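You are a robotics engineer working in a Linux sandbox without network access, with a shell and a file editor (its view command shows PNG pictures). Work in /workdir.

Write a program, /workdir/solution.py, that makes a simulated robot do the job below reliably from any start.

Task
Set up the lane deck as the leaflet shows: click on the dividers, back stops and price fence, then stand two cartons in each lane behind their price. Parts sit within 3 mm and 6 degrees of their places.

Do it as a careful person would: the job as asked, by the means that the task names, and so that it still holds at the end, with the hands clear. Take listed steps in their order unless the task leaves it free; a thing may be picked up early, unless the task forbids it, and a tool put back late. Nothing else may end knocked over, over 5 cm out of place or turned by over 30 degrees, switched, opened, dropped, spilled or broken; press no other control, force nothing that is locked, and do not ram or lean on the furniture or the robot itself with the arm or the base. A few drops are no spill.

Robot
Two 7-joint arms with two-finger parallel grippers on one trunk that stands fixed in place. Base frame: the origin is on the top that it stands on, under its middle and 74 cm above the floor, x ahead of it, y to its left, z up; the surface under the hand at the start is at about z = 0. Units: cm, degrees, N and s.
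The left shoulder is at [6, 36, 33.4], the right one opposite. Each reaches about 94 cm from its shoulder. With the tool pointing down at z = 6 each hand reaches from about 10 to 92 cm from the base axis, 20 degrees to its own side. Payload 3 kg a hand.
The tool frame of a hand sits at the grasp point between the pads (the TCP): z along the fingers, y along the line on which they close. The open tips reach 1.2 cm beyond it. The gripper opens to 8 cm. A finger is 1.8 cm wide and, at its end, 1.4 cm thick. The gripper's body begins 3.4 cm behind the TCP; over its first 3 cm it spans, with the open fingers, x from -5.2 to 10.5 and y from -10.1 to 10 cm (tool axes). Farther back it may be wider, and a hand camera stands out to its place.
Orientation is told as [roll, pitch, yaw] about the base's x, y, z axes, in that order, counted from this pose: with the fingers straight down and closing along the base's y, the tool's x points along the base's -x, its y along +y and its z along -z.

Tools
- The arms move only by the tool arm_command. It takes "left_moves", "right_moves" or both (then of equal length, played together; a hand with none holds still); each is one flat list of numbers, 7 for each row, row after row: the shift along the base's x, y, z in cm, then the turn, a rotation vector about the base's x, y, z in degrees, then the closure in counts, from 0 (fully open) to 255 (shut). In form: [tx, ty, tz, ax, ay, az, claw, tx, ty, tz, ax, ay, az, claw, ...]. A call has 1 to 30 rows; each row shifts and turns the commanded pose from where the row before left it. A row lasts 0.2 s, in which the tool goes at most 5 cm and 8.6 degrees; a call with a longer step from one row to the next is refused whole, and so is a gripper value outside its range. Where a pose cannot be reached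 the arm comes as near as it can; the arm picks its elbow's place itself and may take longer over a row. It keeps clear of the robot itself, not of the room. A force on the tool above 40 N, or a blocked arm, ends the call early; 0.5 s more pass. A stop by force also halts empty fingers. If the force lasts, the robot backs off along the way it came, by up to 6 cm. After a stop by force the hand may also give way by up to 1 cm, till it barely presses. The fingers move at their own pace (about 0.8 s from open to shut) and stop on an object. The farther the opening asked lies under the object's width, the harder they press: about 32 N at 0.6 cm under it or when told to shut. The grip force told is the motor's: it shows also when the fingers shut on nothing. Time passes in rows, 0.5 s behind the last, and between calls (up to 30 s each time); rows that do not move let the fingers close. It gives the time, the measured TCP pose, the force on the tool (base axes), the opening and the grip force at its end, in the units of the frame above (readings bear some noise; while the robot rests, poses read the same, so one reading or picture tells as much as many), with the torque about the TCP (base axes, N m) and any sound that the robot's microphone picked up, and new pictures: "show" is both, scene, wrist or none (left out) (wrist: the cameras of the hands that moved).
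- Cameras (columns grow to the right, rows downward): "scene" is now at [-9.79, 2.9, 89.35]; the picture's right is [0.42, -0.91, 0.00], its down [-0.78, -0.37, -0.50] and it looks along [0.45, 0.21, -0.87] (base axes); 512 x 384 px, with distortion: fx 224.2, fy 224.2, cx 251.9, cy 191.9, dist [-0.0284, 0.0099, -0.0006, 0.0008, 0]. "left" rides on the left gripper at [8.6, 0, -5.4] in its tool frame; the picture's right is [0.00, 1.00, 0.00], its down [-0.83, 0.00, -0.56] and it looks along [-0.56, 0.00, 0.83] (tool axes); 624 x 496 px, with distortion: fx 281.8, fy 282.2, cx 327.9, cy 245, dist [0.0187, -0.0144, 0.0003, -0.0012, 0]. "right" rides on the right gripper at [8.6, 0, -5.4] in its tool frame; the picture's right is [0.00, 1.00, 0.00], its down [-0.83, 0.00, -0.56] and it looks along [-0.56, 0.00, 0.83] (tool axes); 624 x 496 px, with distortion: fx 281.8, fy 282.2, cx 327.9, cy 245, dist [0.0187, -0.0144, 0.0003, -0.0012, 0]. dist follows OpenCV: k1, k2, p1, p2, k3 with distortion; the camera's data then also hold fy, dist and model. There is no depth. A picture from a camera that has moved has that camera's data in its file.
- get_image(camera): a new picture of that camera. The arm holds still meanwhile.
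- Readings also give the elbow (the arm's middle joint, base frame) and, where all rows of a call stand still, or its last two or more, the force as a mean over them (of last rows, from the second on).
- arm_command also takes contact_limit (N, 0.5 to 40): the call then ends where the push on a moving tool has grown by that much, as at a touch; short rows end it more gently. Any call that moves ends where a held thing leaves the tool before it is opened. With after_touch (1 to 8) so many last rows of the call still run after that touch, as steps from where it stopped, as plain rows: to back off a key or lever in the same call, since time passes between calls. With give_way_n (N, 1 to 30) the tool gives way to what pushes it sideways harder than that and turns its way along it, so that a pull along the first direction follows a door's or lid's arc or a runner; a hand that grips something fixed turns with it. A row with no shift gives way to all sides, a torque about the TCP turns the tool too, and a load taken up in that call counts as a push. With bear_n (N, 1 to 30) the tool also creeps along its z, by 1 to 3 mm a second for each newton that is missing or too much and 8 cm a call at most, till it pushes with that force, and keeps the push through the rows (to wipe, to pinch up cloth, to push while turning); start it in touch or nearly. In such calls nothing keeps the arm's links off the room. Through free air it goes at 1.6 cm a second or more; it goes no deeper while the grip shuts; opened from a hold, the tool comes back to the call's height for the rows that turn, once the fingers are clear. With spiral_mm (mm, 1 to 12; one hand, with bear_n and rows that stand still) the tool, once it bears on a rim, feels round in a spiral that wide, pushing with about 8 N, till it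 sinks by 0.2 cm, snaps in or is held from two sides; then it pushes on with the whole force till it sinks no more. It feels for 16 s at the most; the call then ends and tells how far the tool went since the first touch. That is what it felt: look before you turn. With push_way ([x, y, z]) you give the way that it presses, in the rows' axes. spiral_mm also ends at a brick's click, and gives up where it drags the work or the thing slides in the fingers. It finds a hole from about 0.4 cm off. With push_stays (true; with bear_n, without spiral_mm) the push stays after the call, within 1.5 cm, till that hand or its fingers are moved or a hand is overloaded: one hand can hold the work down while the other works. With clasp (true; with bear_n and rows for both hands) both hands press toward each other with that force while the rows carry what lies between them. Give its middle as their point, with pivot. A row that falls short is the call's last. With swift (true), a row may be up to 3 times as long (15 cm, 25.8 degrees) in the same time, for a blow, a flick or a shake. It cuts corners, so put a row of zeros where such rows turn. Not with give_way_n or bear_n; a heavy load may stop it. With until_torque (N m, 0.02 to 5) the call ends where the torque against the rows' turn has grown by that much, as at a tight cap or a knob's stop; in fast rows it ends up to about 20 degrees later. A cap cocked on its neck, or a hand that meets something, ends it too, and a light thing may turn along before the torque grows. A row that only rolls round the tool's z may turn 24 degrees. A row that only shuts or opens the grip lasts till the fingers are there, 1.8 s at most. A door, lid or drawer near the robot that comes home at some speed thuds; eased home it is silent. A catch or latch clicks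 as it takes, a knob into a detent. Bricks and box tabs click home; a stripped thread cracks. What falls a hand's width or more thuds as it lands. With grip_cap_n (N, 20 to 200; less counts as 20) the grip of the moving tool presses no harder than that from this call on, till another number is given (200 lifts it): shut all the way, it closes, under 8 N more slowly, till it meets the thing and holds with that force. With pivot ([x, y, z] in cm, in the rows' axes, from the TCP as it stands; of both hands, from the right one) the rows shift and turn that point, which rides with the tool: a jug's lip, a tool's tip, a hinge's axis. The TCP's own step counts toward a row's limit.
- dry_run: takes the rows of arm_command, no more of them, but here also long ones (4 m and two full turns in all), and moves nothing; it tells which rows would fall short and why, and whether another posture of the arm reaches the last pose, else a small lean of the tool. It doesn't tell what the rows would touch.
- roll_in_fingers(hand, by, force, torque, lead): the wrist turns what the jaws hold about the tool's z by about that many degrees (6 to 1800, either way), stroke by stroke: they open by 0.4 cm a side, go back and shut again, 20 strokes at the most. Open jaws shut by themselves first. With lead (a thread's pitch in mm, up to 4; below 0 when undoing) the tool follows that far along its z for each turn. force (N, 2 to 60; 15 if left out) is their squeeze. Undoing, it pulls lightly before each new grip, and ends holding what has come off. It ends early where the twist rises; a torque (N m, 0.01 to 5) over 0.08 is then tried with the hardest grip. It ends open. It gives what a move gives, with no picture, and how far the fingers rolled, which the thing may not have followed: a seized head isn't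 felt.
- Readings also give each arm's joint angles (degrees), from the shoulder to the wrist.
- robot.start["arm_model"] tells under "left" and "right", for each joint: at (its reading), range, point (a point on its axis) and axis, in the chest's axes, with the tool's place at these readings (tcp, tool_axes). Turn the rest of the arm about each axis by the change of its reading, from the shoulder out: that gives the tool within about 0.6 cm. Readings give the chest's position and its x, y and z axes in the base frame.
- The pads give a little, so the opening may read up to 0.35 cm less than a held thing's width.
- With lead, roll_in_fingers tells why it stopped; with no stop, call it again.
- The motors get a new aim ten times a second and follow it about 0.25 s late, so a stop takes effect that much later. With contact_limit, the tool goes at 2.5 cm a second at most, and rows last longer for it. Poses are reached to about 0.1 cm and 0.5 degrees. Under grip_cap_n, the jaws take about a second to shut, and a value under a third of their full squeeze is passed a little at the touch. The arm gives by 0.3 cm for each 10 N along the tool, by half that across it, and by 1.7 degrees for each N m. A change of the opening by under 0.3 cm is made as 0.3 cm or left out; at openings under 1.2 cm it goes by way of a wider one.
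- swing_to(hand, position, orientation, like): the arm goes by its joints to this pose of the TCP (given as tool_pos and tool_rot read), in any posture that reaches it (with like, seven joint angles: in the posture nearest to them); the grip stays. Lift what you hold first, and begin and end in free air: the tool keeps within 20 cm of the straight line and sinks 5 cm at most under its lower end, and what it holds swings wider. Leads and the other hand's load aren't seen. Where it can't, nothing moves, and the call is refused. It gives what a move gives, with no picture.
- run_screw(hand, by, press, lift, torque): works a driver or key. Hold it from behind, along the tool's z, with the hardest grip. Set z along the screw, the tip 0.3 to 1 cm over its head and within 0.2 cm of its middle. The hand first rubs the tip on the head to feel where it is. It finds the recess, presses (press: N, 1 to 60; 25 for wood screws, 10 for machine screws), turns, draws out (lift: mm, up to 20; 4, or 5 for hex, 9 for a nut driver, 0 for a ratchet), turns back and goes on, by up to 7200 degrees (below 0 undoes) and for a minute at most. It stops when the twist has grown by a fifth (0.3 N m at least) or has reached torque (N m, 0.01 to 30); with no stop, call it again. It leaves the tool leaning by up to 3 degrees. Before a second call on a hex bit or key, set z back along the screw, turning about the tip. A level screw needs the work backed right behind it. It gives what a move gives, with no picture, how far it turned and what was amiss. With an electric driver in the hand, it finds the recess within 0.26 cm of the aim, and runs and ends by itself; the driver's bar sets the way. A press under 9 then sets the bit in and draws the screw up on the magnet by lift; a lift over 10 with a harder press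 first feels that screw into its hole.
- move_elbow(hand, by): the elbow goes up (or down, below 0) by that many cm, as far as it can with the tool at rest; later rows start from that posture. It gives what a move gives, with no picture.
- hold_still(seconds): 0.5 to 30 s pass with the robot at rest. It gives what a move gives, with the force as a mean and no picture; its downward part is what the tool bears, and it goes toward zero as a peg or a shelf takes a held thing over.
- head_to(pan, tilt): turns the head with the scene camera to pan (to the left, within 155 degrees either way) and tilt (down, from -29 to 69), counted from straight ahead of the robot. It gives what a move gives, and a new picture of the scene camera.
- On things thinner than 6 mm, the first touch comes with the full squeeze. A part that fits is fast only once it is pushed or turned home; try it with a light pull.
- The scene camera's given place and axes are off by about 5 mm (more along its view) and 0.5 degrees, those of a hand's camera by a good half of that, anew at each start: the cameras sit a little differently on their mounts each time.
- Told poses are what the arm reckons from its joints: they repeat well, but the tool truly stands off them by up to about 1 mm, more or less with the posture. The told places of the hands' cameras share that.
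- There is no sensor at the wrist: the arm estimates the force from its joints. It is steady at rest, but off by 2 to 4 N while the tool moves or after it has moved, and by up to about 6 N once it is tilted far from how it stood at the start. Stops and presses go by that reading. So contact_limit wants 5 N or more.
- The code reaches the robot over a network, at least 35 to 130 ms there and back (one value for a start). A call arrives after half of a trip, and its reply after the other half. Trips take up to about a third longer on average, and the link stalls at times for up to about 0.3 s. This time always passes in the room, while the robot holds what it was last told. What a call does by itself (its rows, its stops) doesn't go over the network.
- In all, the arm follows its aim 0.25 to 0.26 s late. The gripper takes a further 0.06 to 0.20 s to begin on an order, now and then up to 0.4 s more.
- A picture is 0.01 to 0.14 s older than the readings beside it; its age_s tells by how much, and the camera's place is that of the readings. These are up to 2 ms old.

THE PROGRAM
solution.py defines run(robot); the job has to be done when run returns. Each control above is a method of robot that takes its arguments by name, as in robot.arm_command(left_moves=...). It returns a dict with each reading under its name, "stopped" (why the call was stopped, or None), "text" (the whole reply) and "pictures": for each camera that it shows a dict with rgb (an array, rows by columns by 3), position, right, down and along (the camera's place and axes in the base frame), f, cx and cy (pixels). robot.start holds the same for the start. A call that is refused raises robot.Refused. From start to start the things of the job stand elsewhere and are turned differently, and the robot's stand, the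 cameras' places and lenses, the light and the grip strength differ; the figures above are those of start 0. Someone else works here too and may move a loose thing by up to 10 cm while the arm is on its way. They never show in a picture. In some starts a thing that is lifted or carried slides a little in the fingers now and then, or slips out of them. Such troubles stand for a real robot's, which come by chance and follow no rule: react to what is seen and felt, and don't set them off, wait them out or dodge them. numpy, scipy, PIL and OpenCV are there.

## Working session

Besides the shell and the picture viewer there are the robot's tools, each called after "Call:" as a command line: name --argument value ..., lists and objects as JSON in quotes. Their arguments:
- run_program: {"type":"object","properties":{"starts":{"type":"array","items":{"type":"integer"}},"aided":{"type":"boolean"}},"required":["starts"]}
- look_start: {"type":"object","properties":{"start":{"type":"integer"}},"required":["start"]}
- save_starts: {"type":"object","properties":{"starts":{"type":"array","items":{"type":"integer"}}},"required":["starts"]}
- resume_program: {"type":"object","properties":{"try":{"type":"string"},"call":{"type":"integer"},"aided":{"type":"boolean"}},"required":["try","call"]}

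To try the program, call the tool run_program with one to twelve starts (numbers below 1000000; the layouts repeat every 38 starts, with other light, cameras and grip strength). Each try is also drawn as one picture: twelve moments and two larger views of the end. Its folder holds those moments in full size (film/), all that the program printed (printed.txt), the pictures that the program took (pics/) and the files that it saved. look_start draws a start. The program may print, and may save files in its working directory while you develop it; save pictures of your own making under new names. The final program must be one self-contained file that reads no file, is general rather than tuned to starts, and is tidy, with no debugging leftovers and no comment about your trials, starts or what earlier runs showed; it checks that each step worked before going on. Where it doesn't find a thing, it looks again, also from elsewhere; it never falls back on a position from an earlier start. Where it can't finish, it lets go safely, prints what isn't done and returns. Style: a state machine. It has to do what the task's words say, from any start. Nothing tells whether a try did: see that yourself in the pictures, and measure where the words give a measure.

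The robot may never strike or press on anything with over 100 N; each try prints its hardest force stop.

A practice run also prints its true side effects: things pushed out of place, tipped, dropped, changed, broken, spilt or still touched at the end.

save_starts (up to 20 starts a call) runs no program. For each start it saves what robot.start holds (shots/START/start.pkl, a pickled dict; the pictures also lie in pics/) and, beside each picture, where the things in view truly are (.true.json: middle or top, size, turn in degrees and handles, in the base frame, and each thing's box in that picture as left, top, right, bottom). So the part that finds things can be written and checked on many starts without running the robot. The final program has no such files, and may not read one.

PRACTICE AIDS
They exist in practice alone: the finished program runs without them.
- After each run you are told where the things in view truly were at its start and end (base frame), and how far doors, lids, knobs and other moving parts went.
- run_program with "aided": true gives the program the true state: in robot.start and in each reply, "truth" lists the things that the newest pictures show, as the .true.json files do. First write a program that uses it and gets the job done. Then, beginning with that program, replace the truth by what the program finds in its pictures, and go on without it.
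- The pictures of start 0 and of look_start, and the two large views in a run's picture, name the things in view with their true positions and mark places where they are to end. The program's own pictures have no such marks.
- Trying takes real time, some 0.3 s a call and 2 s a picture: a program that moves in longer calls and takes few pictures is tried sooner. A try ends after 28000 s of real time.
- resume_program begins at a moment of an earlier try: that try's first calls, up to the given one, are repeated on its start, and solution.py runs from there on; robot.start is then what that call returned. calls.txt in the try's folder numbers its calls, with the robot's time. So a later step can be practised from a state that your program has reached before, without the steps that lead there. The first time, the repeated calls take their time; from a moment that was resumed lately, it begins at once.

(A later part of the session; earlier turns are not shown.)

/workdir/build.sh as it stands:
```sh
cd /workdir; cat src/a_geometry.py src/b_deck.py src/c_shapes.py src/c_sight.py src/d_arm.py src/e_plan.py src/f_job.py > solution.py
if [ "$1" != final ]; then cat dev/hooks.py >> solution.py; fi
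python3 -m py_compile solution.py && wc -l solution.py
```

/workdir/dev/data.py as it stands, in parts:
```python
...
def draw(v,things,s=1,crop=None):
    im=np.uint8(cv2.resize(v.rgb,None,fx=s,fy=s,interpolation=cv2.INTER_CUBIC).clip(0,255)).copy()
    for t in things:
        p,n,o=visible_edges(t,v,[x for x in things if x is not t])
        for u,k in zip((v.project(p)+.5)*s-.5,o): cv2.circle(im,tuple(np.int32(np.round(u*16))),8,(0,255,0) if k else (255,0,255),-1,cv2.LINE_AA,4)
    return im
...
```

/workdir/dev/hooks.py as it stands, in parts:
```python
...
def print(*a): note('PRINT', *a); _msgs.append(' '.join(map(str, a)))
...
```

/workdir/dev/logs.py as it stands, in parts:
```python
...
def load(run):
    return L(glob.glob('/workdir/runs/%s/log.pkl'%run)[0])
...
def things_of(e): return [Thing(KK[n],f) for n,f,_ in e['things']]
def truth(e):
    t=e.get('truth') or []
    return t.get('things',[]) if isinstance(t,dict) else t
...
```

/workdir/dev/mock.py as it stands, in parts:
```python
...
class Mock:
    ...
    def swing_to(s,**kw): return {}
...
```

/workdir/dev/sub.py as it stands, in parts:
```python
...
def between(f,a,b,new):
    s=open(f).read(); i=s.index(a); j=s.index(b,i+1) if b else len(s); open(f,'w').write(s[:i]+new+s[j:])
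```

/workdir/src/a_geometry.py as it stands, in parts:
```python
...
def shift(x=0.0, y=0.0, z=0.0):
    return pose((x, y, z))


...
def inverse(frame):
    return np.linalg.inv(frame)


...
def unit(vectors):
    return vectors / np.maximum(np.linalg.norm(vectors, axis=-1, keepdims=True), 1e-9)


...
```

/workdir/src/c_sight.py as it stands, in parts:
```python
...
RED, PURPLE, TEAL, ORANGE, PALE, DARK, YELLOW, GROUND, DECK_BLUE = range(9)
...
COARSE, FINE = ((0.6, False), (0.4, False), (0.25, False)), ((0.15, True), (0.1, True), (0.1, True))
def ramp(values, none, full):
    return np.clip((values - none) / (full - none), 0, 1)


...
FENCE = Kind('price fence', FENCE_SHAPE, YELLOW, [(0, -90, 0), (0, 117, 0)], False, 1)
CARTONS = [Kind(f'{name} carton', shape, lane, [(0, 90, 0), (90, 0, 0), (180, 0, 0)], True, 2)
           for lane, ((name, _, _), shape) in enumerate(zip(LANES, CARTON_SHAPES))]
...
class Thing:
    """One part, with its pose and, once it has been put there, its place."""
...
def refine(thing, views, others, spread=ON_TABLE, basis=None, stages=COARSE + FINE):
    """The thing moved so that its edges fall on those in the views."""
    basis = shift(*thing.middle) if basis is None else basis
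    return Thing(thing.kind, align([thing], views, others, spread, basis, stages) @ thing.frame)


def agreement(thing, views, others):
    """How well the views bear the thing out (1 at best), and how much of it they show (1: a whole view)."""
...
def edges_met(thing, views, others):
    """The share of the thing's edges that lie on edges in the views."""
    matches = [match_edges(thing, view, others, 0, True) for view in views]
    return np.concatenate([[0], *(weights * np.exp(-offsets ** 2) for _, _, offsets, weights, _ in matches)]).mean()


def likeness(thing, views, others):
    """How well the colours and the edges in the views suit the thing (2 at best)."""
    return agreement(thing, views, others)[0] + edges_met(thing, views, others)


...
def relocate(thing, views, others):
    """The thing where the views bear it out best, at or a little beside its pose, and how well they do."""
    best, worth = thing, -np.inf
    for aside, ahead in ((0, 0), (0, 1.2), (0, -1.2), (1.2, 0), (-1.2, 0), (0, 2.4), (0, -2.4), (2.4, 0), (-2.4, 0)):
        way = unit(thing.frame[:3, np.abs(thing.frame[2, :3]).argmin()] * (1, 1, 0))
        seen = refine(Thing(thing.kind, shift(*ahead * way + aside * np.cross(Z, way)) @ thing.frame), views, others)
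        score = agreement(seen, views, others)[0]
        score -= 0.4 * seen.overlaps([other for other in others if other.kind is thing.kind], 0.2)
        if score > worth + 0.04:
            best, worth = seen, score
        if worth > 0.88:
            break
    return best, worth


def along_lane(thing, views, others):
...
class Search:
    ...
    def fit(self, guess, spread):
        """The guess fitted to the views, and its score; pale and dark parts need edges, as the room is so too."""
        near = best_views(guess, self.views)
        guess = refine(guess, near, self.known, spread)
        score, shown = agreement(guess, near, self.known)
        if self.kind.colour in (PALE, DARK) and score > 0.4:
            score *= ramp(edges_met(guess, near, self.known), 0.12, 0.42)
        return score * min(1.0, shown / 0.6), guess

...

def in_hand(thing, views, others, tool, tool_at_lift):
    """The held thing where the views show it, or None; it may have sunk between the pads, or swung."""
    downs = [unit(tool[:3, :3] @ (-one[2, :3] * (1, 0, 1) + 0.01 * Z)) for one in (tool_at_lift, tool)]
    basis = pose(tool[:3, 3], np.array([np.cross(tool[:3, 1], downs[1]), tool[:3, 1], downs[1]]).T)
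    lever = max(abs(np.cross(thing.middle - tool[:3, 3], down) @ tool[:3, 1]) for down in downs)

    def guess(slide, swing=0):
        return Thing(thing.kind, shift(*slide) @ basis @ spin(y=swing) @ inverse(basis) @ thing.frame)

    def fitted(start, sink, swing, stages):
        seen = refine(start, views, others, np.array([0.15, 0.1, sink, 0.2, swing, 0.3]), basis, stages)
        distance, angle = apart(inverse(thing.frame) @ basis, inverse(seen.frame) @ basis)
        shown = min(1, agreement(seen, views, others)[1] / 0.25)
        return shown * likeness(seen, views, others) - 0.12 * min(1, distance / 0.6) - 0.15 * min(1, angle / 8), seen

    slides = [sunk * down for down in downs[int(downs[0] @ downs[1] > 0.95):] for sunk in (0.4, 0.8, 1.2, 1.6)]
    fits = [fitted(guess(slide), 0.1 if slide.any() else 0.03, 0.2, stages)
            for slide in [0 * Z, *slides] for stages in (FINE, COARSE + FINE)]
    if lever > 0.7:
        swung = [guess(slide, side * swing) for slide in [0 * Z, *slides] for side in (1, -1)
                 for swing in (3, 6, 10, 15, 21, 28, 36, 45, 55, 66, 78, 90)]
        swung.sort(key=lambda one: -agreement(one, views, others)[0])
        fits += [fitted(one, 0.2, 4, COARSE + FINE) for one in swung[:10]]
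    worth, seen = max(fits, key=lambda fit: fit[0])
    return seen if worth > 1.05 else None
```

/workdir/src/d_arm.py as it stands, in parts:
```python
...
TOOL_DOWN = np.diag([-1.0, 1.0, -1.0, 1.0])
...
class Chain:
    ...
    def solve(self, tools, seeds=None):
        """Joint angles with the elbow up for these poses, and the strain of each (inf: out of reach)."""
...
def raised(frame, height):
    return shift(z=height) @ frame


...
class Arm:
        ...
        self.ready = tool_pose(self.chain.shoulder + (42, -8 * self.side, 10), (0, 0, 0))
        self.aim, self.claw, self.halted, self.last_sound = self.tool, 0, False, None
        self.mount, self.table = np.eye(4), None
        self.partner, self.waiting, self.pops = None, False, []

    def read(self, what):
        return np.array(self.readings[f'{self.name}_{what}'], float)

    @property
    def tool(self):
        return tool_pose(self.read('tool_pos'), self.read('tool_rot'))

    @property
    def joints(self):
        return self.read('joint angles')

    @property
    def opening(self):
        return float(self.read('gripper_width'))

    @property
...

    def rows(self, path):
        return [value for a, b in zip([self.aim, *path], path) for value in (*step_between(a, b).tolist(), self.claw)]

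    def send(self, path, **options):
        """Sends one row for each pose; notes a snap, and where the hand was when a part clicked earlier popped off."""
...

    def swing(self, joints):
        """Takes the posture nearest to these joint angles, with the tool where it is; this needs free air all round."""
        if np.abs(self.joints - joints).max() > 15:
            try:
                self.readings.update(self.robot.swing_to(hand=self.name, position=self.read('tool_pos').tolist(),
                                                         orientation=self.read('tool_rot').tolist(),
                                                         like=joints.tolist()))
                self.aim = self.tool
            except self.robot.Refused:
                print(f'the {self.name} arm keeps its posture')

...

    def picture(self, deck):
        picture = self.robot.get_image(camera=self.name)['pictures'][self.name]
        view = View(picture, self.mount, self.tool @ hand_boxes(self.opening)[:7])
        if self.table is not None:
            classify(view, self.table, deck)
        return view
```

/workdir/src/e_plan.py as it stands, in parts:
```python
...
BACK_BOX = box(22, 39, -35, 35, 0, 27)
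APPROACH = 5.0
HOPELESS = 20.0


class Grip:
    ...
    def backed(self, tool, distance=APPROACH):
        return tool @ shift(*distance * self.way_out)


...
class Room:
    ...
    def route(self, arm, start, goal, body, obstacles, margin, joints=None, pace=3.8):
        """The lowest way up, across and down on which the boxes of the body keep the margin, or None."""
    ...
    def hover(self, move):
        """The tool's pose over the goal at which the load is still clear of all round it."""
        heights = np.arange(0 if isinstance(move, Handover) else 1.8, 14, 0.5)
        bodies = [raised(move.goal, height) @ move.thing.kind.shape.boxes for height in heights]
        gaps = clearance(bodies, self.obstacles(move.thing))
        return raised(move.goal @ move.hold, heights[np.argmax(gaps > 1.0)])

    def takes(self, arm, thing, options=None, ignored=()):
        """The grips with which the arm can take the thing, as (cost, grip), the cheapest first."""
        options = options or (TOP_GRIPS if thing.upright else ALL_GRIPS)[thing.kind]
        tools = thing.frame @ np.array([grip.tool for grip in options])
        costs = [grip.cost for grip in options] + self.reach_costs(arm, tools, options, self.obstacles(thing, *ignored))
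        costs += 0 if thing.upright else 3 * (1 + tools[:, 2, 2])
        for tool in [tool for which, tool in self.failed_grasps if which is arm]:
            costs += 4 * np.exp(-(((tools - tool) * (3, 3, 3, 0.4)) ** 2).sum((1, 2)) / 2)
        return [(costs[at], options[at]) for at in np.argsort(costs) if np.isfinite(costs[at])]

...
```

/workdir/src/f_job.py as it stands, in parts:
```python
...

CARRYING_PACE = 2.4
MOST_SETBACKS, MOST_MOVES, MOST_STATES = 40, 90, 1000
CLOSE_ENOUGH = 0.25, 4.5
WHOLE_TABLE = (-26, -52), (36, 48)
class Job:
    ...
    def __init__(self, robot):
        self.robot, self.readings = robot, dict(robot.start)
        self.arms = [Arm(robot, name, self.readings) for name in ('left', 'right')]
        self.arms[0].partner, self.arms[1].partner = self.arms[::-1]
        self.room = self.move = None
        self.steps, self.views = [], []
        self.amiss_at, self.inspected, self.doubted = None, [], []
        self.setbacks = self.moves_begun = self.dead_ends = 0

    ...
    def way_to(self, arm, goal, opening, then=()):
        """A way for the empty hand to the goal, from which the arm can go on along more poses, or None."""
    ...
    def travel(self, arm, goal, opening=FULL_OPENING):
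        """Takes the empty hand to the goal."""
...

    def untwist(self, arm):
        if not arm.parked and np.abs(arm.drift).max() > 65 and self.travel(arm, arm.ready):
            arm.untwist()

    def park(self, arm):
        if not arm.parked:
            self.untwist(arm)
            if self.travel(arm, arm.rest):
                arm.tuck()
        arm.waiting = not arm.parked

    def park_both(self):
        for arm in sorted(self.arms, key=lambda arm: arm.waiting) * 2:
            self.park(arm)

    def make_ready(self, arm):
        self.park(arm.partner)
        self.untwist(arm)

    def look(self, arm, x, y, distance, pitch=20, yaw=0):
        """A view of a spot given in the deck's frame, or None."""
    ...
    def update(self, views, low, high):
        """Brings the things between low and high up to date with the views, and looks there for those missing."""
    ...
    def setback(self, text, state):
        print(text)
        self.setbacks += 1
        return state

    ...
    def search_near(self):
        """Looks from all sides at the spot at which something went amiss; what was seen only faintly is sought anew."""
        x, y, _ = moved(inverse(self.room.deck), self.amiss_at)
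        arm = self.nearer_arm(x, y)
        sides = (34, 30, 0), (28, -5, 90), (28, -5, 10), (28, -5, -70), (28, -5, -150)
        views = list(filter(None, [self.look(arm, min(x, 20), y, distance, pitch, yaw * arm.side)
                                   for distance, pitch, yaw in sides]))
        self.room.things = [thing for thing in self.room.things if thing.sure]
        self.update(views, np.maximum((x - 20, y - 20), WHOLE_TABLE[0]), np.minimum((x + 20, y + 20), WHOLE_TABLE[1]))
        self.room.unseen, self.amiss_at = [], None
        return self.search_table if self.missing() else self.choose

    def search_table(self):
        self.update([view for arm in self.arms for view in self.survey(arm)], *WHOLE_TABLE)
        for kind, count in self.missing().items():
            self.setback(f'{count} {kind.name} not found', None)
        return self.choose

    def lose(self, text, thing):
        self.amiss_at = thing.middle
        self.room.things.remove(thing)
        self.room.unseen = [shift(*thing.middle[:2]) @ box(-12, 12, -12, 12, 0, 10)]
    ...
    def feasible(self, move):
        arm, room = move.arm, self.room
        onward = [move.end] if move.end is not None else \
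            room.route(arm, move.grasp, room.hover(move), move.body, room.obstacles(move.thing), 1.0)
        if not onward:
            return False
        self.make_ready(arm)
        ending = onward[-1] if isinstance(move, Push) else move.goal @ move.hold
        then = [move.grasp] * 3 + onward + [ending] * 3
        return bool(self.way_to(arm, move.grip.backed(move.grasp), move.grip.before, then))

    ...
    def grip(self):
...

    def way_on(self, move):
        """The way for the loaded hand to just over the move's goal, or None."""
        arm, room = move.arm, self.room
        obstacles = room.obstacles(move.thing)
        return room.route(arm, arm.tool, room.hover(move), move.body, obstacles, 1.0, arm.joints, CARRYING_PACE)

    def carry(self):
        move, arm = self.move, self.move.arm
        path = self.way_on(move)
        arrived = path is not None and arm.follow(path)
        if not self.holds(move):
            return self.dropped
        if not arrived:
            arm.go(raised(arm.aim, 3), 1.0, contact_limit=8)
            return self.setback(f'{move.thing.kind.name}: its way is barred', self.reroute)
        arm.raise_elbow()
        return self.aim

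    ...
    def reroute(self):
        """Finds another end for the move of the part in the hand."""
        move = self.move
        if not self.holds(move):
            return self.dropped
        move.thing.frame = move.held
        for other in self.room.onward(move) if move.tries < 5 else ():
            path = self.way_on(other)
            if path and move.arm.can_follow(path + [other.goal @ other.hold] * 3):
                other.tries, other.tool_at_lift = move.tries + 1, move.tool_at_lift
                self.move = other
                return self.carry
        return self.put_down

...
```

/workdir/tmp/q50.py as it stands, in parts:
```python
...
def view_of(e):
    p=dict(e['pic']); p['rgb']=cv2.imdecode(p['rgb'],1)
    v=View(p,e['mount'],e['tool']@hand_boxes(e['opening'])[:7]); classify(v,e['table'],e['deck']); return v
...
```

```bash
cd /workdir && cat > tmp/e14.py <<'EOF'
from dev.sub import *
sub(S,'''        """The guess fitted to the views, and its score; pale and dark parts need edges, as the room is so too."""''',
'''        """The guess fitted to the views, and its score; edges count, as the room is pale and dark and cartons shine."""''')
sub(S,'''        if self.kind.colour in (PALE, DARK) and score > 0.4:
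            score *= ramp(edges_met(guess, near, self.known), 0.12, 0.42)
''','''        if self.kind is not FENCE and score > 0.4:
            edges = edges_met(guess, near, self.known)
            score = score + 0.6 * (edges - 0.55) if self.kind in CARTONS else score * ramp(edges, 0.12, 0.42)
''')
between(A,'    def swing(self, joints):','    def picture(self, deck):','''    def swing(self, tool, joints):
        """Goes to the pose in the posture nearest to these joint angles; this needs free air all round."""
        if np.abs(self.joints - joints).max() > 15:
            angles = Rotation.from_matrix((tool @ TOOL_DOWN)[:3, :3]).as_euler('xyz', degrees=True)
            try:
                self.readings.update(self.robot.swing_to(hand=self.name, position=tool[:3, 3].tolist(),
                                                         orientation=angles.tolist(), like=joints.tolist()))
                self.aim = self.tool
            except self.robot.Refused:
                print(f'the {self.name} arm keeps its posture')

    def untwist(self):
        """Rises as nearly straight as the joints let it, and swings into the plain posture."""
        for _ in range(int((self.ready[2, 3] - self.tool[2, 3]) / 3)):
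            self.send([raised(self.aim, 3)], contact_limit=12)
        if self.tool[2, 3] > 30:
            self.swing(self.ready, self.chain.solve([self.ready])[0][0])

    def tuck(self):
        """Turns the shoulder to face ahead, which leaves the other hand the most room in front of it."""
        plain = self.joints - self.drift
        turn = plain[0] + 8 * self.side * self.chain.sense
        self.swing(self.tool, plain + turn * np.array([-1, 0, 1, 0, 0, 0, 0]))

''')
sub(A,'''    def rows(self, path):''','''    @property
    def twisted(self):
        return not self.parked and np.abs(self.drift).max() > 65

    def rows(self, path):''')
between(J,'    def untwist(self, arm):','    def park_both(self):','''    def untwist(self, arm):
        """An arm that is stuck frees itself upwards, but not while the other one holds a part."""
        if self.travel(arm, arm.ready) or arm.partner.claw < 255:
            arm.untwist()

    def park(self, arm):
        for stuck in (False, True):
            if not arm.parked:
                if stuck or arm.twisted:
                    self.untwist(arm)
                if self.travel(arm, arm.rest):
                    arm.tuck()
        arm.waiting = not arm.parked

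''')
sub(J,'''        self.park(arm.partner)
        self.untwist(arm)
''','''        self.park(arm.partner)
        if arm.twisted:
            self.untwist(arm)
''')
between(J,'    def way_on(self, move):','    def carry(self):','')
sub(J,'path = self.way_on(move)','path = self.room.way_on(move, arm.tool, arm.joints)')
sub(J,'path = self.way_on(other)','path = self.room.way_on(other, move.arm.tool, move.arm.joints)')
sub(J,'''        arm, room = move.arm, self.room
        onward = [move.end] if move.end is not None else \\
            room.route(arm, move.grasp, room.hover(move), move.body, room.obstacles(move.thing), 1.0)
        if not onward:
            return False
        self.make_ready(arm)
''','''        onward = [move.end] if move.end is not None else self.room.way_on(move, move.grasp)
        if not onward:
            return False
        self.make_ready(move.arm)
''')
sub(J,'return bool(self.way_to(arm, move.grip.backed(move.grasp), move.grip.before, then))','return bool(self.way_to(move.arm, move.grip.backed(move.grasp), move.grip.before, then))')
sub(J,'CARRYING_PACE = 2.4\n','')
sub(P,'APPROACH = 5.0\n','APPROACH = 5.0\nCARRYING_PACE = 2.4\n')
sub(P,'''    def takes(self, arm, thing, options=None, ignored=()):''','''    def way_on(self, move, start, joints=None):
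        """The way for the loaded hand to just over the goal, with room for the load to sink if it can be had."""
        end, obstacles = self.hover(move), self.obstacles(move.thing)
        return (self.route(move.arm, start, end, move.body, obstacles, 2.2, joints, CARRYING_PACE)
                or self.route(move.arm, start, end, move.body, obstacles, 1.0, joints, CARRYING_PACE))

    def takes(self, arm, thing, options=None, ignored=()):''')
sub(J,'''        self.room.things = [thing for thing in self.room.things if thing.sure]
        self.update(views, np.maximum((x - 20, y - 20), WHOLE_TABLE[0]), np.minimum((x + 20, y + 20), WHOLE_TABLE[1]))
        self.room.unseen, self.amiss_at = [], None
''','''        self.room.things = [thing for thing in self.room.things
                            if thing.sure or np.linalg.norm(thing.middle - self.amiss_at) > 14]
        self.update(views, np.maximum((x - 20, y - 20), WHOLE_TABLE[0]), np.minimum((x + 20, y + 20), WHOLE_TABLE[1]))
        self.searched.append(self.amiss_at)
        self.room.unseen, self.amiss_at = [], None
''')
sub(J,'''            self.setback(f'{count} {kind.name} not found', None)
        return self.choose
''','''            self.setback(f'{count} {kind.name} not found', None)
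        for thing in self.room.things:
            if not thing.upright and all(np.linalg.norm(thing.middle - spot) > 14 for spot in self.searched):
                self.amiss_at = thing.middle
        return self.choose
''')
sub(J,'''    def search_table(self):
''','''    def search_table(self):
        """Looks over the whole table; a part that seems to have fallen is then looked at from close by."""
''')
sub(J,'self.amiss_at, self.inspected, self.doubted = None, [], []','self.amiss_at, self.searched, self.inspected, self.doubted = None, [], [], []')
EOF
python3 -m tmp.e14 && awk 'length>120' src/*.py; sh build.sh; sed -n 160,200p runs/037_start80/notes.txt | cut -c1-230
cat > tmp/q52.py <<'EOF'
from dev.logs import *
Lg=load('037_start80')
ims=[]
for i in (27,28,29):
    e=Lg[i]; v=view_of(e); T=things_of(e); k,hold,goal,_=e['move']
    t=Thing(T[k].kind,e['tool']@inverse(hold)) if e['name']=='aim' else T[k]
    im=draw(v,[t],2,[x for x in T if x is not T[k]]); print(i,e['name'])
    ims.append(im[100:900,300:1000])
cv2.imwrite('/workdir/tmp/m.png',np.hstack(ims)[...,::-1])
EOF
python3 -m tmp.q52
```

```text
2393 solution.py
STATE grip 
  #133 arm_c right rows=1 t=232.1 [28.72, 32.21, 3.14] [0.0, -15.2, -178.5] F [1.9, 0.6, 3.3] w 0.24 e 43.5 q [68, 57, 1, 74, 16, 56, -123]
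STATE carry 
  #134 arm_c right rows=17 t=236.2 [33.34, 3.59, 6.29] [0.0, -15.5, 179.5] F [0.4, 1.3, 2.2] w 0.24 e 59.5 q [56, 22, -2, 133, 23, 36, -146]
STATE aim 
  #135 picture 28 right
    TRUTH aim divider off(tool) [ 0.49  0.01 -0.19] tilt 0 yaw -90.0 mine -90.2 FAR
  AIM divider slide [-0.16  0.06  0.03  0.01  0.04  0.2 ] deck [-0.01 -0.05 -0.04 -0.07 -0.09 -0.18]
STATE click 
  #136 arm_c right rows=2 t=237.7 [33.6, 3.68, 5.52] [0.1, -15.0, 179.6] F [-0.6, -0.3, 2.1] w 0.24 e 59.11 q [55, 24, -2, 132, 23, 35, -146]
  #137 arm_c right rows=4 t=239.1 [33.69, 3.74, 5.29] [0.1, -15.1, 179.5] F [-1.6, -1.7, 12.9] w 0.24 e 58.91 q [55, 24, -2, 132, 23, 35, -146]
  #138 arm_c right rows=3 t=255.9 [33.8, 3.7, 5.2] [-0.1, -15.0, 178.6] F [-2.3, 0.3, 8.3] w 0.24 e 58.9 q [53, 24, 0, 132, 22, 34, -145]
    TEXT right joints allow a turn about the tool's z of: [290.0, -120.0] | the right tool went since the first touch: [0.12, -0.05, -0.08]
  #139 arm_c right rows=1 t=256.8 [33.8, 3.7, 5.2] [-0.1, -15.0, 178.6] F [-2.2, 0.2, 8.1] w 0.24 e 58.9 q [53, 24, 0, 132, 22, 34, -145]
  #140 arm_c right rows=3 t=258.0 [33.58, 3.69, 6.16] [0.0, -15.5, -179.2] F [-0.4, 1.1, 1.1] w 0.24 e 59.39 q [52, 23, 0, 132, 20, 36, -146]
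PRINT the divider 2 did not click
STATE aim 
  #141 picture 29 right
    TRUTH aim divider off(tool) [ 0.61 -0.04 -0.23] tilt 1 yaw -89.0 mine -89.1 FAR
  AIM divider slide [-0.01 -0.01 -0.01 -0.01  0.04  0.09] deck [ 0.01 -0.05 -0.04 -0.06 -0.09 -0.07]
STATE click 
  #142 arm_c right rows=2 t=259.5 [33.7, 3.64, 5.47] [0.0, -15.2, 179.9] F [1.4, 2.5, 1.7] w 0.24 e 59.1 q [52, 24, 1, 132, 21, 35, -145]
  #143 arm_c right rows=4 t=260.9 [33.75, 3.68, 5.22] [0.0, -15.1, 179.8] F [-3.3, -2.1, 13.0] w 0.24 e 58.91 q [52, 24, 1, 132, 21, 35, -145]
  #144 arm_c right rows=3 t=277.8 [33.78, 3.69, 5.11] [0.0, -14.9, -179.2] F [-2.0, -0.5, 14.1] w 0.24 e 58.81 q [50, 24, 3, 132, 19, 34, -145]
    TEXT right joints allow a turn about the tool's z of: [290.0, -120.0] | the right tool went since the first touch: [0.03, 0.02, -0.09]
  #145 arm_c right rows=1 t=278.6 [33.8, 3.67, 5.11] [0.1, -14.8, -179.2] F [-2.7, -1.5, 13.1] w 0.24 e 58.81 q [50, 24, 3, 132, 19, 34, -145]
  #146 arm_c right rows=3 t=279.8 [33.64, 3.69, 6.03] [0.2, -15.3, 179.2] F [0.1, 1.4, 0.7] w 0.24 e 59.29 q [50, 23, 3, 133, 19, 36, -143]
PRINT the divider 2 did not click
STATE reroute 4
  PLAN Move right divider [33.4   3.67  4.92] -> None [45.39  7.97  0.  ] grip [0.23 0.02 3.11] 0.3 z [-0.26  0.   -0.96] cost 2.7 cpu 0.2
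STATE carry 
  #148 arm_c right rows=13 t=283.4 [45.43, 7.79, 4.93] [-0.6, -15.5, 89.9] F [-0.9, -1.8, 0.8] w 0.24 e 55.61 q [56, 33, -6, 122, 44, 18, -80]
STATE aim 
  #149 picture 30 right
    TRUTH aim divider off(tool) [ 0.66  0.02 -0.36] tilt 1 yaw 180.0 mine 179.8 FAR
  AIM divider slide [ 0.07  0.1  -0.03 -0.07  0.03 -0.11] deck [0. 0. 0. 0. 0. 0.]
STATE stand 
  #150 arm_c right rows=1 t=284.6 [45.53, 7.88, 4.94] [0.0, -15.4, 89.9] F [-2.0, -0.9, 1.8] w 0.24 e 55.51 q [55, 33, -6, 122, 44, 18, -80]
  #151 arm_c right rows=2 t=285.6 [45.51, 7.76, 4.31] [0.0, -15.5, 89.9] F [1.3, -2.3, 1.9] w 0.24 e 55.11 q [56, 34, -6, 121, 46, 18, -82]
  #152 arm_c right rows=5 t=287.6 [45.47, 7.79, 3.05] [0.0, -15.4, 89.9] F [-0.9, -1.9, 2.7] w 0.24 e 54.32 q [56, 36, -5, 120, 47, 17, -83] STOPPED stopped in row 5 (right hand): the force on the tool changed by as much as was as
    TEXT right joints allow a turn about the tool's z of: [210.0, -200.0] | stopped in row 5 (right hand): the force on the tool changed by as much as was asked; the commanded pose now lies on the row's line, as far along as the t
27 approach
28 aim
29 aim
```

View /workdir/tmp/m.png

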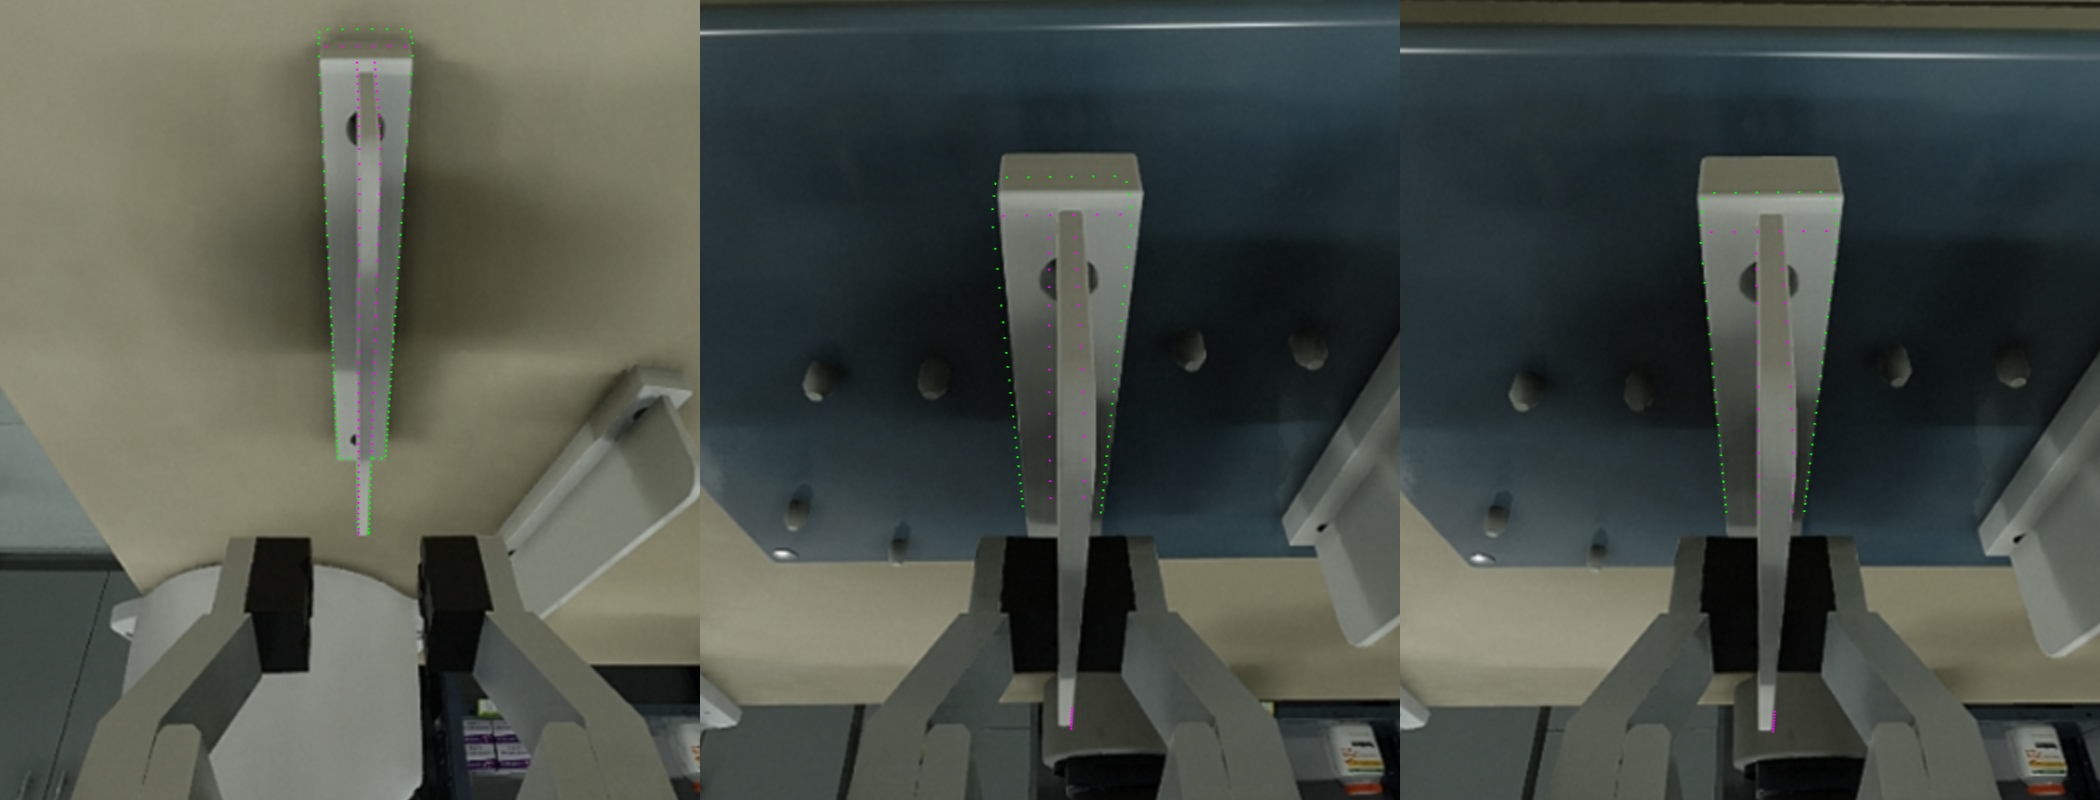

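```bash
cd /workdir && sed -n 148,160p runs/037_start80/notes.txt | cut -c1-230; cat src/c_shapes.py
```

```text
  #126 arm_c right rows=4 t=218.8 [33.27, -4.07, 9.99] [-0.1, -0.1, -180.0] F [0.3, 0.7, 1.2] w 1.43 e 63.78 q [61, 7, -10, 152, 4, 21, -134]
STATE choose 3
  PLAN Move right divider [29.12 32.24  2.  ] -> divider 2 [33.39  3.68  1.4 ] grip [0.  0.  3.1] 0.3 z [-0.26  0.   -0.97] cost 3.1 cpu 5.6
STATE approach 
  #129 arm_c right rows=11 t=227.5 [29.02, 32.33, 8.07] [0.2, -15.2, -178.0] F [0.3, -2.0, 2.0] w 2.02 e 46.1 q [69, 53, 0, 75, 16, 60, -123]
  #130 picture 27 right
    TRUTH approach divider off(tool) [-0.01 -0.06  0.  ] tilt 0 yaw -88.0 mine -88.1 
   agree approach back stop [44.33 24.2   2.8 ] 0.00 0.00 
   agree approach divider [28.66 32.23  2.  ] 0.92 1.00 
   agree approach divider [20.71 24.2   2.  ] 0.70 0.75 
  #131 arm_c right rows=3 t=229.2 [28.71, 32.23, 6.09] [0.1, -15.2, -178.0] F [-0.6, 0.3, 2.4] w 2.02 e 45.31 q [68, 54, 0, 75, 16, 58, -123]
  #132 arm_c right rows=6 t=231.0 [28.76, 32.22, 3.13] [0.1, -15.2, -178.0] F [0.8, 0.5, 2.4] w 2.02 e 43.48 q [68, 57, 1, 74, 16, 56, -123]
STATE grip 


# ---------------------------------------------------------------------------------------- the parts

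def prism(outline, half_width):
    """The corners of a body with this outline in x and z."""
    return np.array([(x, y, z) for x, z in outline for y in (-half_width, half_width)], float)


def block(x0, x1, half_width, top):
    return prism([(x0, 0), (x1, 0), (x1, top), (x0, top)], half_width)


class Shape:
    """A body made of convex pieces, with points spread over its faces and along its edges."""

    def __init__(self, *pieces):
        self.pieces, self.corners = pieces, np.concatenate(pieces)
        self.boxes = np.array([box(*np.c_[piece.min(0), piece.max(0)].ravel()) for piece in pieces])
        self.middle = (self.corners.min(0) + self.corners.max(0)) / 2
        self.radius = np.linalg.norm(self.corners - self.middle, axis=1).max()
        self.planes = [np.unique(ConvexHull(piece).equations.round(6), axis=0) for piece in pieces]
        edges, faces = [], []
        for piece, planes in zip(pieces, self.planes):
            on_plane = np.abs(planes[:, :3] @ piece.T + planes[:, 3:]) < 1e-4
            for a, b in itertools.combinations(range(len(planes)), 2):
                ends = piece[on_plane[a] & on_plane[b]]
                if len(ends) == 2 and planes[a, :3] @ planes[b, :3] < 0.8:
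                    count = min(math.ceil(np.linalg.norm(ends[1] - ends[0]) / 0.3), 50)
                    edges += [(point, unit(ends[1] - ends[0]), planes[a, :3], planes[b, :3])
                              for point in np.linspace(*ends, 2 * count + 1)[1::2]]
            for plane, corners in zip(planes, on_plane):
                faces += [(point, plane[:3]) for point in self.spread(piece[corners], plane[:3])]
        edges, faces = np.array(edges), np.array(faces)
        covered = [self.depth(edges[:, 0] + 0.02 * (edges[:, 2 + side] - edges[:, 3 - side] * lean)) > 0
                   for side in (0, 1) for lean in (-1, 1)]
        self.edges = edges[~(covered[0] | covered[1] | covered[3])]
        self.faces = faces[self.depth(faces[:, 0] + 0.02 * faces[:, 1]) < 0]

    @staticmethod
    def spread(corners, normal, pitch=0.55):
        across = unit(np.cross(normal, np.eye(3)[np.abs(normal).argmin()]))
        axes = np.array([across, np.cross(normal, across)])
        flat = (corners - corners[0]) @ axes.T
        steps = [np.linspace(low, high, 2 * max(1, round((high - low) / pitch)) + 1)[1::2]
                 for low, high in zip(flat.min(0), flat.max(0))]
        points = grid(*steps, [0]).reshape(-1, 3)[:, :2]
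        sides = ConvexHull(flat).equations
        return corners[0] + points[(points @ sides[:, :2].T + sides[:, 2]).max(1) < 0] @ axes

    def depth(self, points):
        """How far inside the body the points lie; below zero outside it."""
        return np.max([-(points @ planes[:, :3].T + planes[:, 3]).max(-1) for planes in self.planes], axis=0)

    def hit(self, frame, eye, rays):
        """At what multiple of each ray from the eye the body in this pose is met (inf: never)."""
        eye, rays = (eye - frame[:3, 3]) @ frame[:3, :3], rays @ frame[:3, :3]
        nearest = np.full(rays.shape[:-1], np.inf)
        for planes in self.planes:
            slope = rays @ planes[:, :3].T + 1e-12
            cross = -(planes[:, :3] @ eye + planes[:, 3]) / slope
            enter, leave = np.where(slope < 0, cross, 0).max(-1), np.where(slope > 0, cross, np.inf).min(-1)
            nearest = np.where(enter < leave, np.minimum(nearest, enter), nearest)
        return nearest


def rounded_blade(half_length, top, radius):
    arc = [(half_length - radius + radius * math.cos(angle), top - radius + radius * math.sin(angle))
           for angle in np.radians([0, 30, 60, 90])]
    return [(side * x, z) for x, z in [(half_length, FOOT), *arc] for side in (1, -1)]


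FOOT, CARTON_WIDTH = 0.85, 5.5
DIVIDER_SHAPE = Shape(block(-6.2, 6.2, 0.8, FOOT), prism(rounded_blade(6.0, 4.0, 0.8), 0.15))
STOP_SHAPE = Shape(block(-1.3, -0.9, 2.1, 5.6), block(-0.9, 1.3, 2.1, FOOT),
                   prism([(-0.9, FOOT), (1.1, FOOT), (-0.9, 3.5)], 0.175))
STOP_SHAPE.boxes[2] = shift(0.1, 0, 2.175) @ spin(y=-37) @ box(-0.5, 0, -0.175, 0.175, -1.66, 1.66)
FENCE_SHAPE = Shape(block(-0.8, -0.5, 16.3, 3.4), block(-0.5, 0.8, 16.3, FOOT))
CARTON_SHAPES = [Shape(block(-depth / 2, depth / 2, CARTON_WIDTH / 2, height)) for _, depth, height in LANES]
```

```bash
cd /workdir && cat > tmp/q53.py <<'EOF'
"""relocate on logged approach pictures: candidates."""
from dev.logs import *
import sys, pickle
out=[]
for f in sorted(glob.glob('/workdir/runs/03[0-7]_*/log.pkl'))[int(sys.argv[1])::2]:
    run=f.split('/')[-2]; Lg=L(f)
    for i,e in enumerate(Lg):
        if e['name']!='approach' or not e['move'] or e['move'][0]<0: continue
        T=things_of(e); k=e['move'][0]; t=T[k]; O=[x for x in T if x is not t]
        if t.kind is FENCE or t.in_lane or not t.upright: continue
        c=[o for o in truth(e) if t.kind.name in o['name']]
        if not c: continue
        o=min(c,key=lambda o:np.linalg.norm(o['centre']-t.middle))
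        if np.linalg.norm(o['centre']-t.middle)>1: continue
        V=[view_of(e)]
        a,sa=relocate(t,V,O); b=refine(t,V,O,stages=FINE)
        err=lambda x:((o['centre']-x.middle)@x.frame[:3,:3])[:2]
        out.append((run,i,t.kind.name,err(t),err(a),err(b),agreement(a,V,O)[0],edges_met(a,V,O),agreement(b,V,O)[0],edges_met(b,V,O)))
pickle.dump(out,open('/workdir/tmp/ap%s.pkl'%sys.argv[1],'wb'))
EOF
(python3 -m tmp.q53 0 &) ; python3 -m tmp.q53 1; sleep 8; cat > tmp/q54.py <<'EOF'
import pickle, numpy as np
np.set_printoptions(suppress=True,linewidth=220,precision=2)
R=sum([pickle.load(open('/workdir/tmp/ap%d.pkl'%i,'rb')) for i in (0,1)],[])
n=np.linalg.norm
for name in ('divider','back stop','carton'):
    G=[r for r in R if name in r[2]]
    ch=[r[5] if r[8]+r[9]>r[6]+r[7] else r[4] for r in G]
    for lab,E in (('prior',[r[3] for r in G]),('reloc',[r[4] for r in G]),('fine',[r[5] for r in G]),('choice',ch)):
        E=n(E,axis=1); print(name,lab,len(E),np.percentile(E,[50,90,97,100]))
    for r,c in zip(G,ch):
        if max(n(r[4]),n(c))>0.25: print('   ',r[0],r[1],r[3],r[4],r[5],np.array(r[6:]))
EOF
python3 -m tmp.q54
```

```text
divider prior 180 [0.1  0.17 0.2  0.23]
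divider reloc 180 [0.1  0.21 0.34 0.45]
divider fine 180 [0.1  0.18 0.24 0.32]
divider choice 180 [0.1  0.19 0.29 0.45]
    031_start34 21 [0.13 0.03] [0.28 0.1 ] [0.22 0.1 ] [0.96 0.76 0.92 0.79]
    031_start36 21 [-0.04  0.05] [0.31 0.01] [0.05 0.02] [0.96 0.67 0.9  0.75]
    031_start36 27 [-0.08  0.07] [0.42 0.08] [-0.01  0.08] [0.88 0.64 0.83 0.72]
    033_start62 25 [-0.12 -0.09] [-0.19 -0.23] [-0.19 -0.23] [0.96 0.8  0.96 0.8 ]
    033_start62 27 [0.12 0.12] [0.24 0.22] [0.23 0.22] [0.87 0.73 0.87 0.72]
    033_start62 41 [ 0.11 -0.08] [0.28 0.03] [0.13 0.03] [0.98 0.8  0.92 0.75]
    034_start78 25 [-0.13 -0.06] [0.29 0.11] [-0.03  0.11] [0.89 0.7  0.87 0.76]
    034_start78 29 [0.2 0.1] [0.25 0.09] [0.25 0.09] [0.98 0.84 0.98 0.84]
    036_start138 23 [ 0.02 -0.02] [ 0.27 -0.07] [-0.04 -0.07] [0.94 0.7  0.9  0.74]
    037_start80 27 [-0.01  0.06] [0.44 0.05] [0.07 0.05] [0.92 0.69 0.89 0.7 ]
    037_start79 42 [ 0.06 -0.02] [0.37 0.06] [0.14 0.06] [0.87 0.76 0.83 0.8 ]
    037_start79 44 [ 0.07 -0.04] [0.37 0.  ] [0.12 0.01] [0.94 0.72 0.9  0.78]
    037_start83 28 [ 0.09 -0.17] [ 0.31 -0.15] [ 0.16 -0.15] [0.93 0.77 0.9  0.71]
    037_start83 30 [ 0.13 -0.14] [ 0.35 -0.1 ] [ 0.22 -0.1 ] [0.94 0.76 0.91 0.69]
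    037_start83 34 [ 0.07 -0.17] [ 0.29 -0.13] [ 0.29 -0.13] [0.92 0.8  0.92 0.8 ]
back stop prior 115 [0.09 0.18 0.23 0.26]
back stop reloc 115 [0.09 0.18 0.22 0.25]
back stop fine 115 [0.09 0.18 0.22 0.35]
back stop choice 115 [0.09 0.18 0.21 0.25]
carton prior 294 [0.13 0.22 0.27 0.5 ]
carton reloc 294 [0.12 0.22 0.26 0.34]
carton fine 294 [0.12 0.23 0.27 0.5 ]
carton choice 294 [0.12 0.22 0.26 0.34]
    030_start27 63 [-0.25 -0.02] [-0.34  0.01] [-0.34  0.01] [0.99 0.94 0.99 0.94]
    030_start27 76 [-0.13  0.04] [-0.25  0.01] [-0.25  0.01] [0.98 0.92 0.98 0.92]
    030_start29 84 [ 0.13 -0.17] [ 0.2  -0.22] [ 0.19 -0.22] [0.99 0.89 0.99 0.9 ]
    033_start62 75 [-0.21  0.01] [-0.24 -0.15] [-0.23 -0.15] [0.99 0.87 0.99 0.87]
    030_start28 65 [0.09 0.1 ] [0.06 0.25] [0.07 0.21] [0.79 0.74 0.79 0.71]
    030_start33 57 [-0.08 -0.09] [ 0.11 -0.31] [ 0.11 -0.31] [0.98 0.87 0.98 0.87]
    031_start35 71 [-0.27  0.04] [-0.25 -0.05] [-0.25 -0.05] [0.98 0.74 0.98 0.73]
    031_start35 73 [ 0.09 -0.18] [ 0.3  -0.12] [ 0.31 -0.13] [0.97 0.79 0.97 0.79]
    031_start35 79 [ 0.17 -0.04] [ 0.3 -0.1] [ 0.3 -0.1] [0.96 0.79 0.96 0.79]
    031_start35 81 [-0.13 -0.04] [-0.3   0.02] [-0.3   0.02] [0.99 0.91 0.99 0.91]
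    034_start94 70 [-0.08  0.05] [-0.27  0.01] [-0.27  0.01] [0.97 0.85 0.97 0.86]
    034_start94 78 [-0.12 -0.08] [-0.28  0.01] [-0.25  0.03] [0.91 0.53 0.93 0.54]
```

```bash
cd /workdir && cat > tmp/e15.py <<'EOF'
from dev.sub import *
sub(S,'''    best, worth = thing, -np.inf
    for aside, ahead in ((0, 0), (0, 1.2), (0, -1.2), (1.2, 0), (-1.2, 0), (0, 2.4), (0, -2.4), (2.4, 0), (-2.4, 0)):
''','''    best, worth, stayed = thing, -np.inf, refine(thing, views, others, stages=FINE)
    for aside, ahead in ((0, 0), (0, 1.2), (0, -1.2), (1.2, 0), (-1.2, 0), (0, 2.4), (0, -2.4), (2.4, 0), (-2.4, 0)):
''')
sub(S,'''            break
    return best, worth
''','''            break
    return stayed if likeness(stayed, views, others) > likeness(best, views, others) - 0.12 else best, worth
''')
sub(S,'''    fits = [fitted(guess(slide), 0.1 if slide.any() else 0.03, 0.2, stages)
            for slide in [0 * Z, *slides] for stages in (FINE, COARSE + FINE)]
''','''    fits = [fitted(guess(slide), 0.1 if slide.any() else 0.03, 0.2, stages)
            for slide in [0 * Z, *slides] for stages in (FINE, COARSE + FINE)]
    fits += [fitted(guess(aside * basis[:3, 0]), 0.03, 0.2, FINE) for aside in ASIDES]
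''')
sub(S,'''def in_hand(thing''','''ASIDES = (0.3, -0.3, 0.6, -0.6)
def in_hand(thing''')
EOF
python3 -m tmp.e15; cat > tmp/q55.py <<'EOF'
"""in_hand on logged aim pictures, with and without starts aside; also with the prior spoilt."""
from dev.logs import *
import dev.logs as M, sys, pickle
out=[]
for f in sorted(glob.glob('/workdir/runs/03[3-7]_*/log.pkl'))[int(sys.argv[1])::2]:
    run=f.split('/')[-2]; Lg=L(f)
    for i,e in enumerate(Lg):
        if e['name']!='aim' or not e['move'] or e['move'][0]<0: continue
        T=things_of(e); k,hold,goal,_=e['move']; O=[x for x in T if x is not T[k]]; t=Thing(T[k].kind,e['tool']@inverse(hold))
        c=[o for o in truth(e) if t.kind.name in o['name']]
        if not c or t.frame[2,2]<.99: continue
        o=min(c,key=lambda o:np.linalg.norm(o['centre']-t.middle))
        if np.linalg.norm(o['centre']-t.middle)>2: continue
        V=[view_of(e)]; lift=T[k].frame@hold; res=[]
        err=lambda x:(o['centre']-x.middle)@e['tool'][:3,:3] if x else np.full(3,9.)
        way=unit(e['tool'][:3,0]*(1,1,0))
        for off in (0,0.4*(-1)**i):
            for M.ASIDES in ((),(0.3,-0.3,0.6,-0.6)):
                res.append(err(in_hand(Thing(t.kind,shift(*off*way)@t.frame),V,O,e['tool'],lift)))
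        out.append((run,i,t.kind.name,err(t),*res))
pickle.dump(out,open('/workdir/tmp/ih%s.pkl'%sys.argv[1],'wb'))
EOF
(python3 -m tmp.q55 0 &) ; time python3 -m tmp.q55 1; sleep 15; cat > tmp/q56.py <<'EOF'
import pickle, numpy as np
np.set_printoptions(suppress=True,linewidth=220,precision=2)
R=sum([pickle.load(open('/workdir/tmp/ih%d.pkl'%i,'rb')) for i in (0,1)],[])
n=np.linalg.norm
for name in ('divider','back stop','fence','carton'):
    G=[r for r in R if name in r[2]]
    for j,lab in enumerate(('prior','old','new','spoilt old','spoilt new')):
        E=n([r[3+j] for r in G],axis=1); print(name,lab,len(E),np.percentile(E,[50,80,90,97,100]))
    for r in G:
        if n(r[4]-r[5])>0.08: print('   ',r[0],r[1],r[3],r[4],r[5])
EOF
python3 -m tmp.q56
```

```text
divider prior 119 [0.11 0.19 0.22 0.42 0.75]
divider old 119 [ 0.12  0.16  0.25  0.65 15.59]
divider new 119 [ 0.12  0.16  0.22  0.31 15.59]
divider spoilt old 119 [ 0.35  0.45  0.52  0.8  15.59]
divider spoilt new 119 [ 0.11  0.17  0.25  0.52 15.59]
    037_start79 45 [ 0.45  0.03 -0.12] [ 0.62 -0.04 -0.17] [ 0.21 -0.04 -0.07]
    034_start78 26 [ 0.29 -0.07 -0.04] [ 0.24 -0.14 -0.04] [-0.01 -0.14  0.02]
    037_start80 28 [ 0.49  0.01 -0.19] [ 0.66 -0.05 -0.22] [ 0.19 -0.05 -0.09]
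    037_start80 30 [ 0.66  0.02 -0.36] [ 0.59 -0.08 -0.34] [ 0.12 -0.08 -0.2 ]
back stop prior 73 [0.11 0.14 0.18 0.4  1.56]
back stop old 73 [0.11 0.14 0.16 0.24 0.31]
back stop new 73 [0.11 0.15 0.16 0.24 0.71]
back stop spoilt old 73 [ 0.41  0.55  0.8  15.59 15.59]
back stop spoilt new 73 [ 0.11  0.15  0.23  0.63 15.59]
    034_start100 58 [-0.11  0.02 -0.01] [-0.07  0.04 -0.04] [-0.64  0.02  0.3 ]
real	3m8.992s
user	3m6.265s
sys	0m0.994s
Traceback (most recent call last):
  File "/workdir/tmp/q56.py", line 8, in <module>
    E=n([r[3+j] for r in G],axis=1); print(name,lab,len(E),np.percentile(E,[50,80,90,97,100]))
numpy.exceptions.AxisError: axis 1 is out of bounds for array of dimension 1
```

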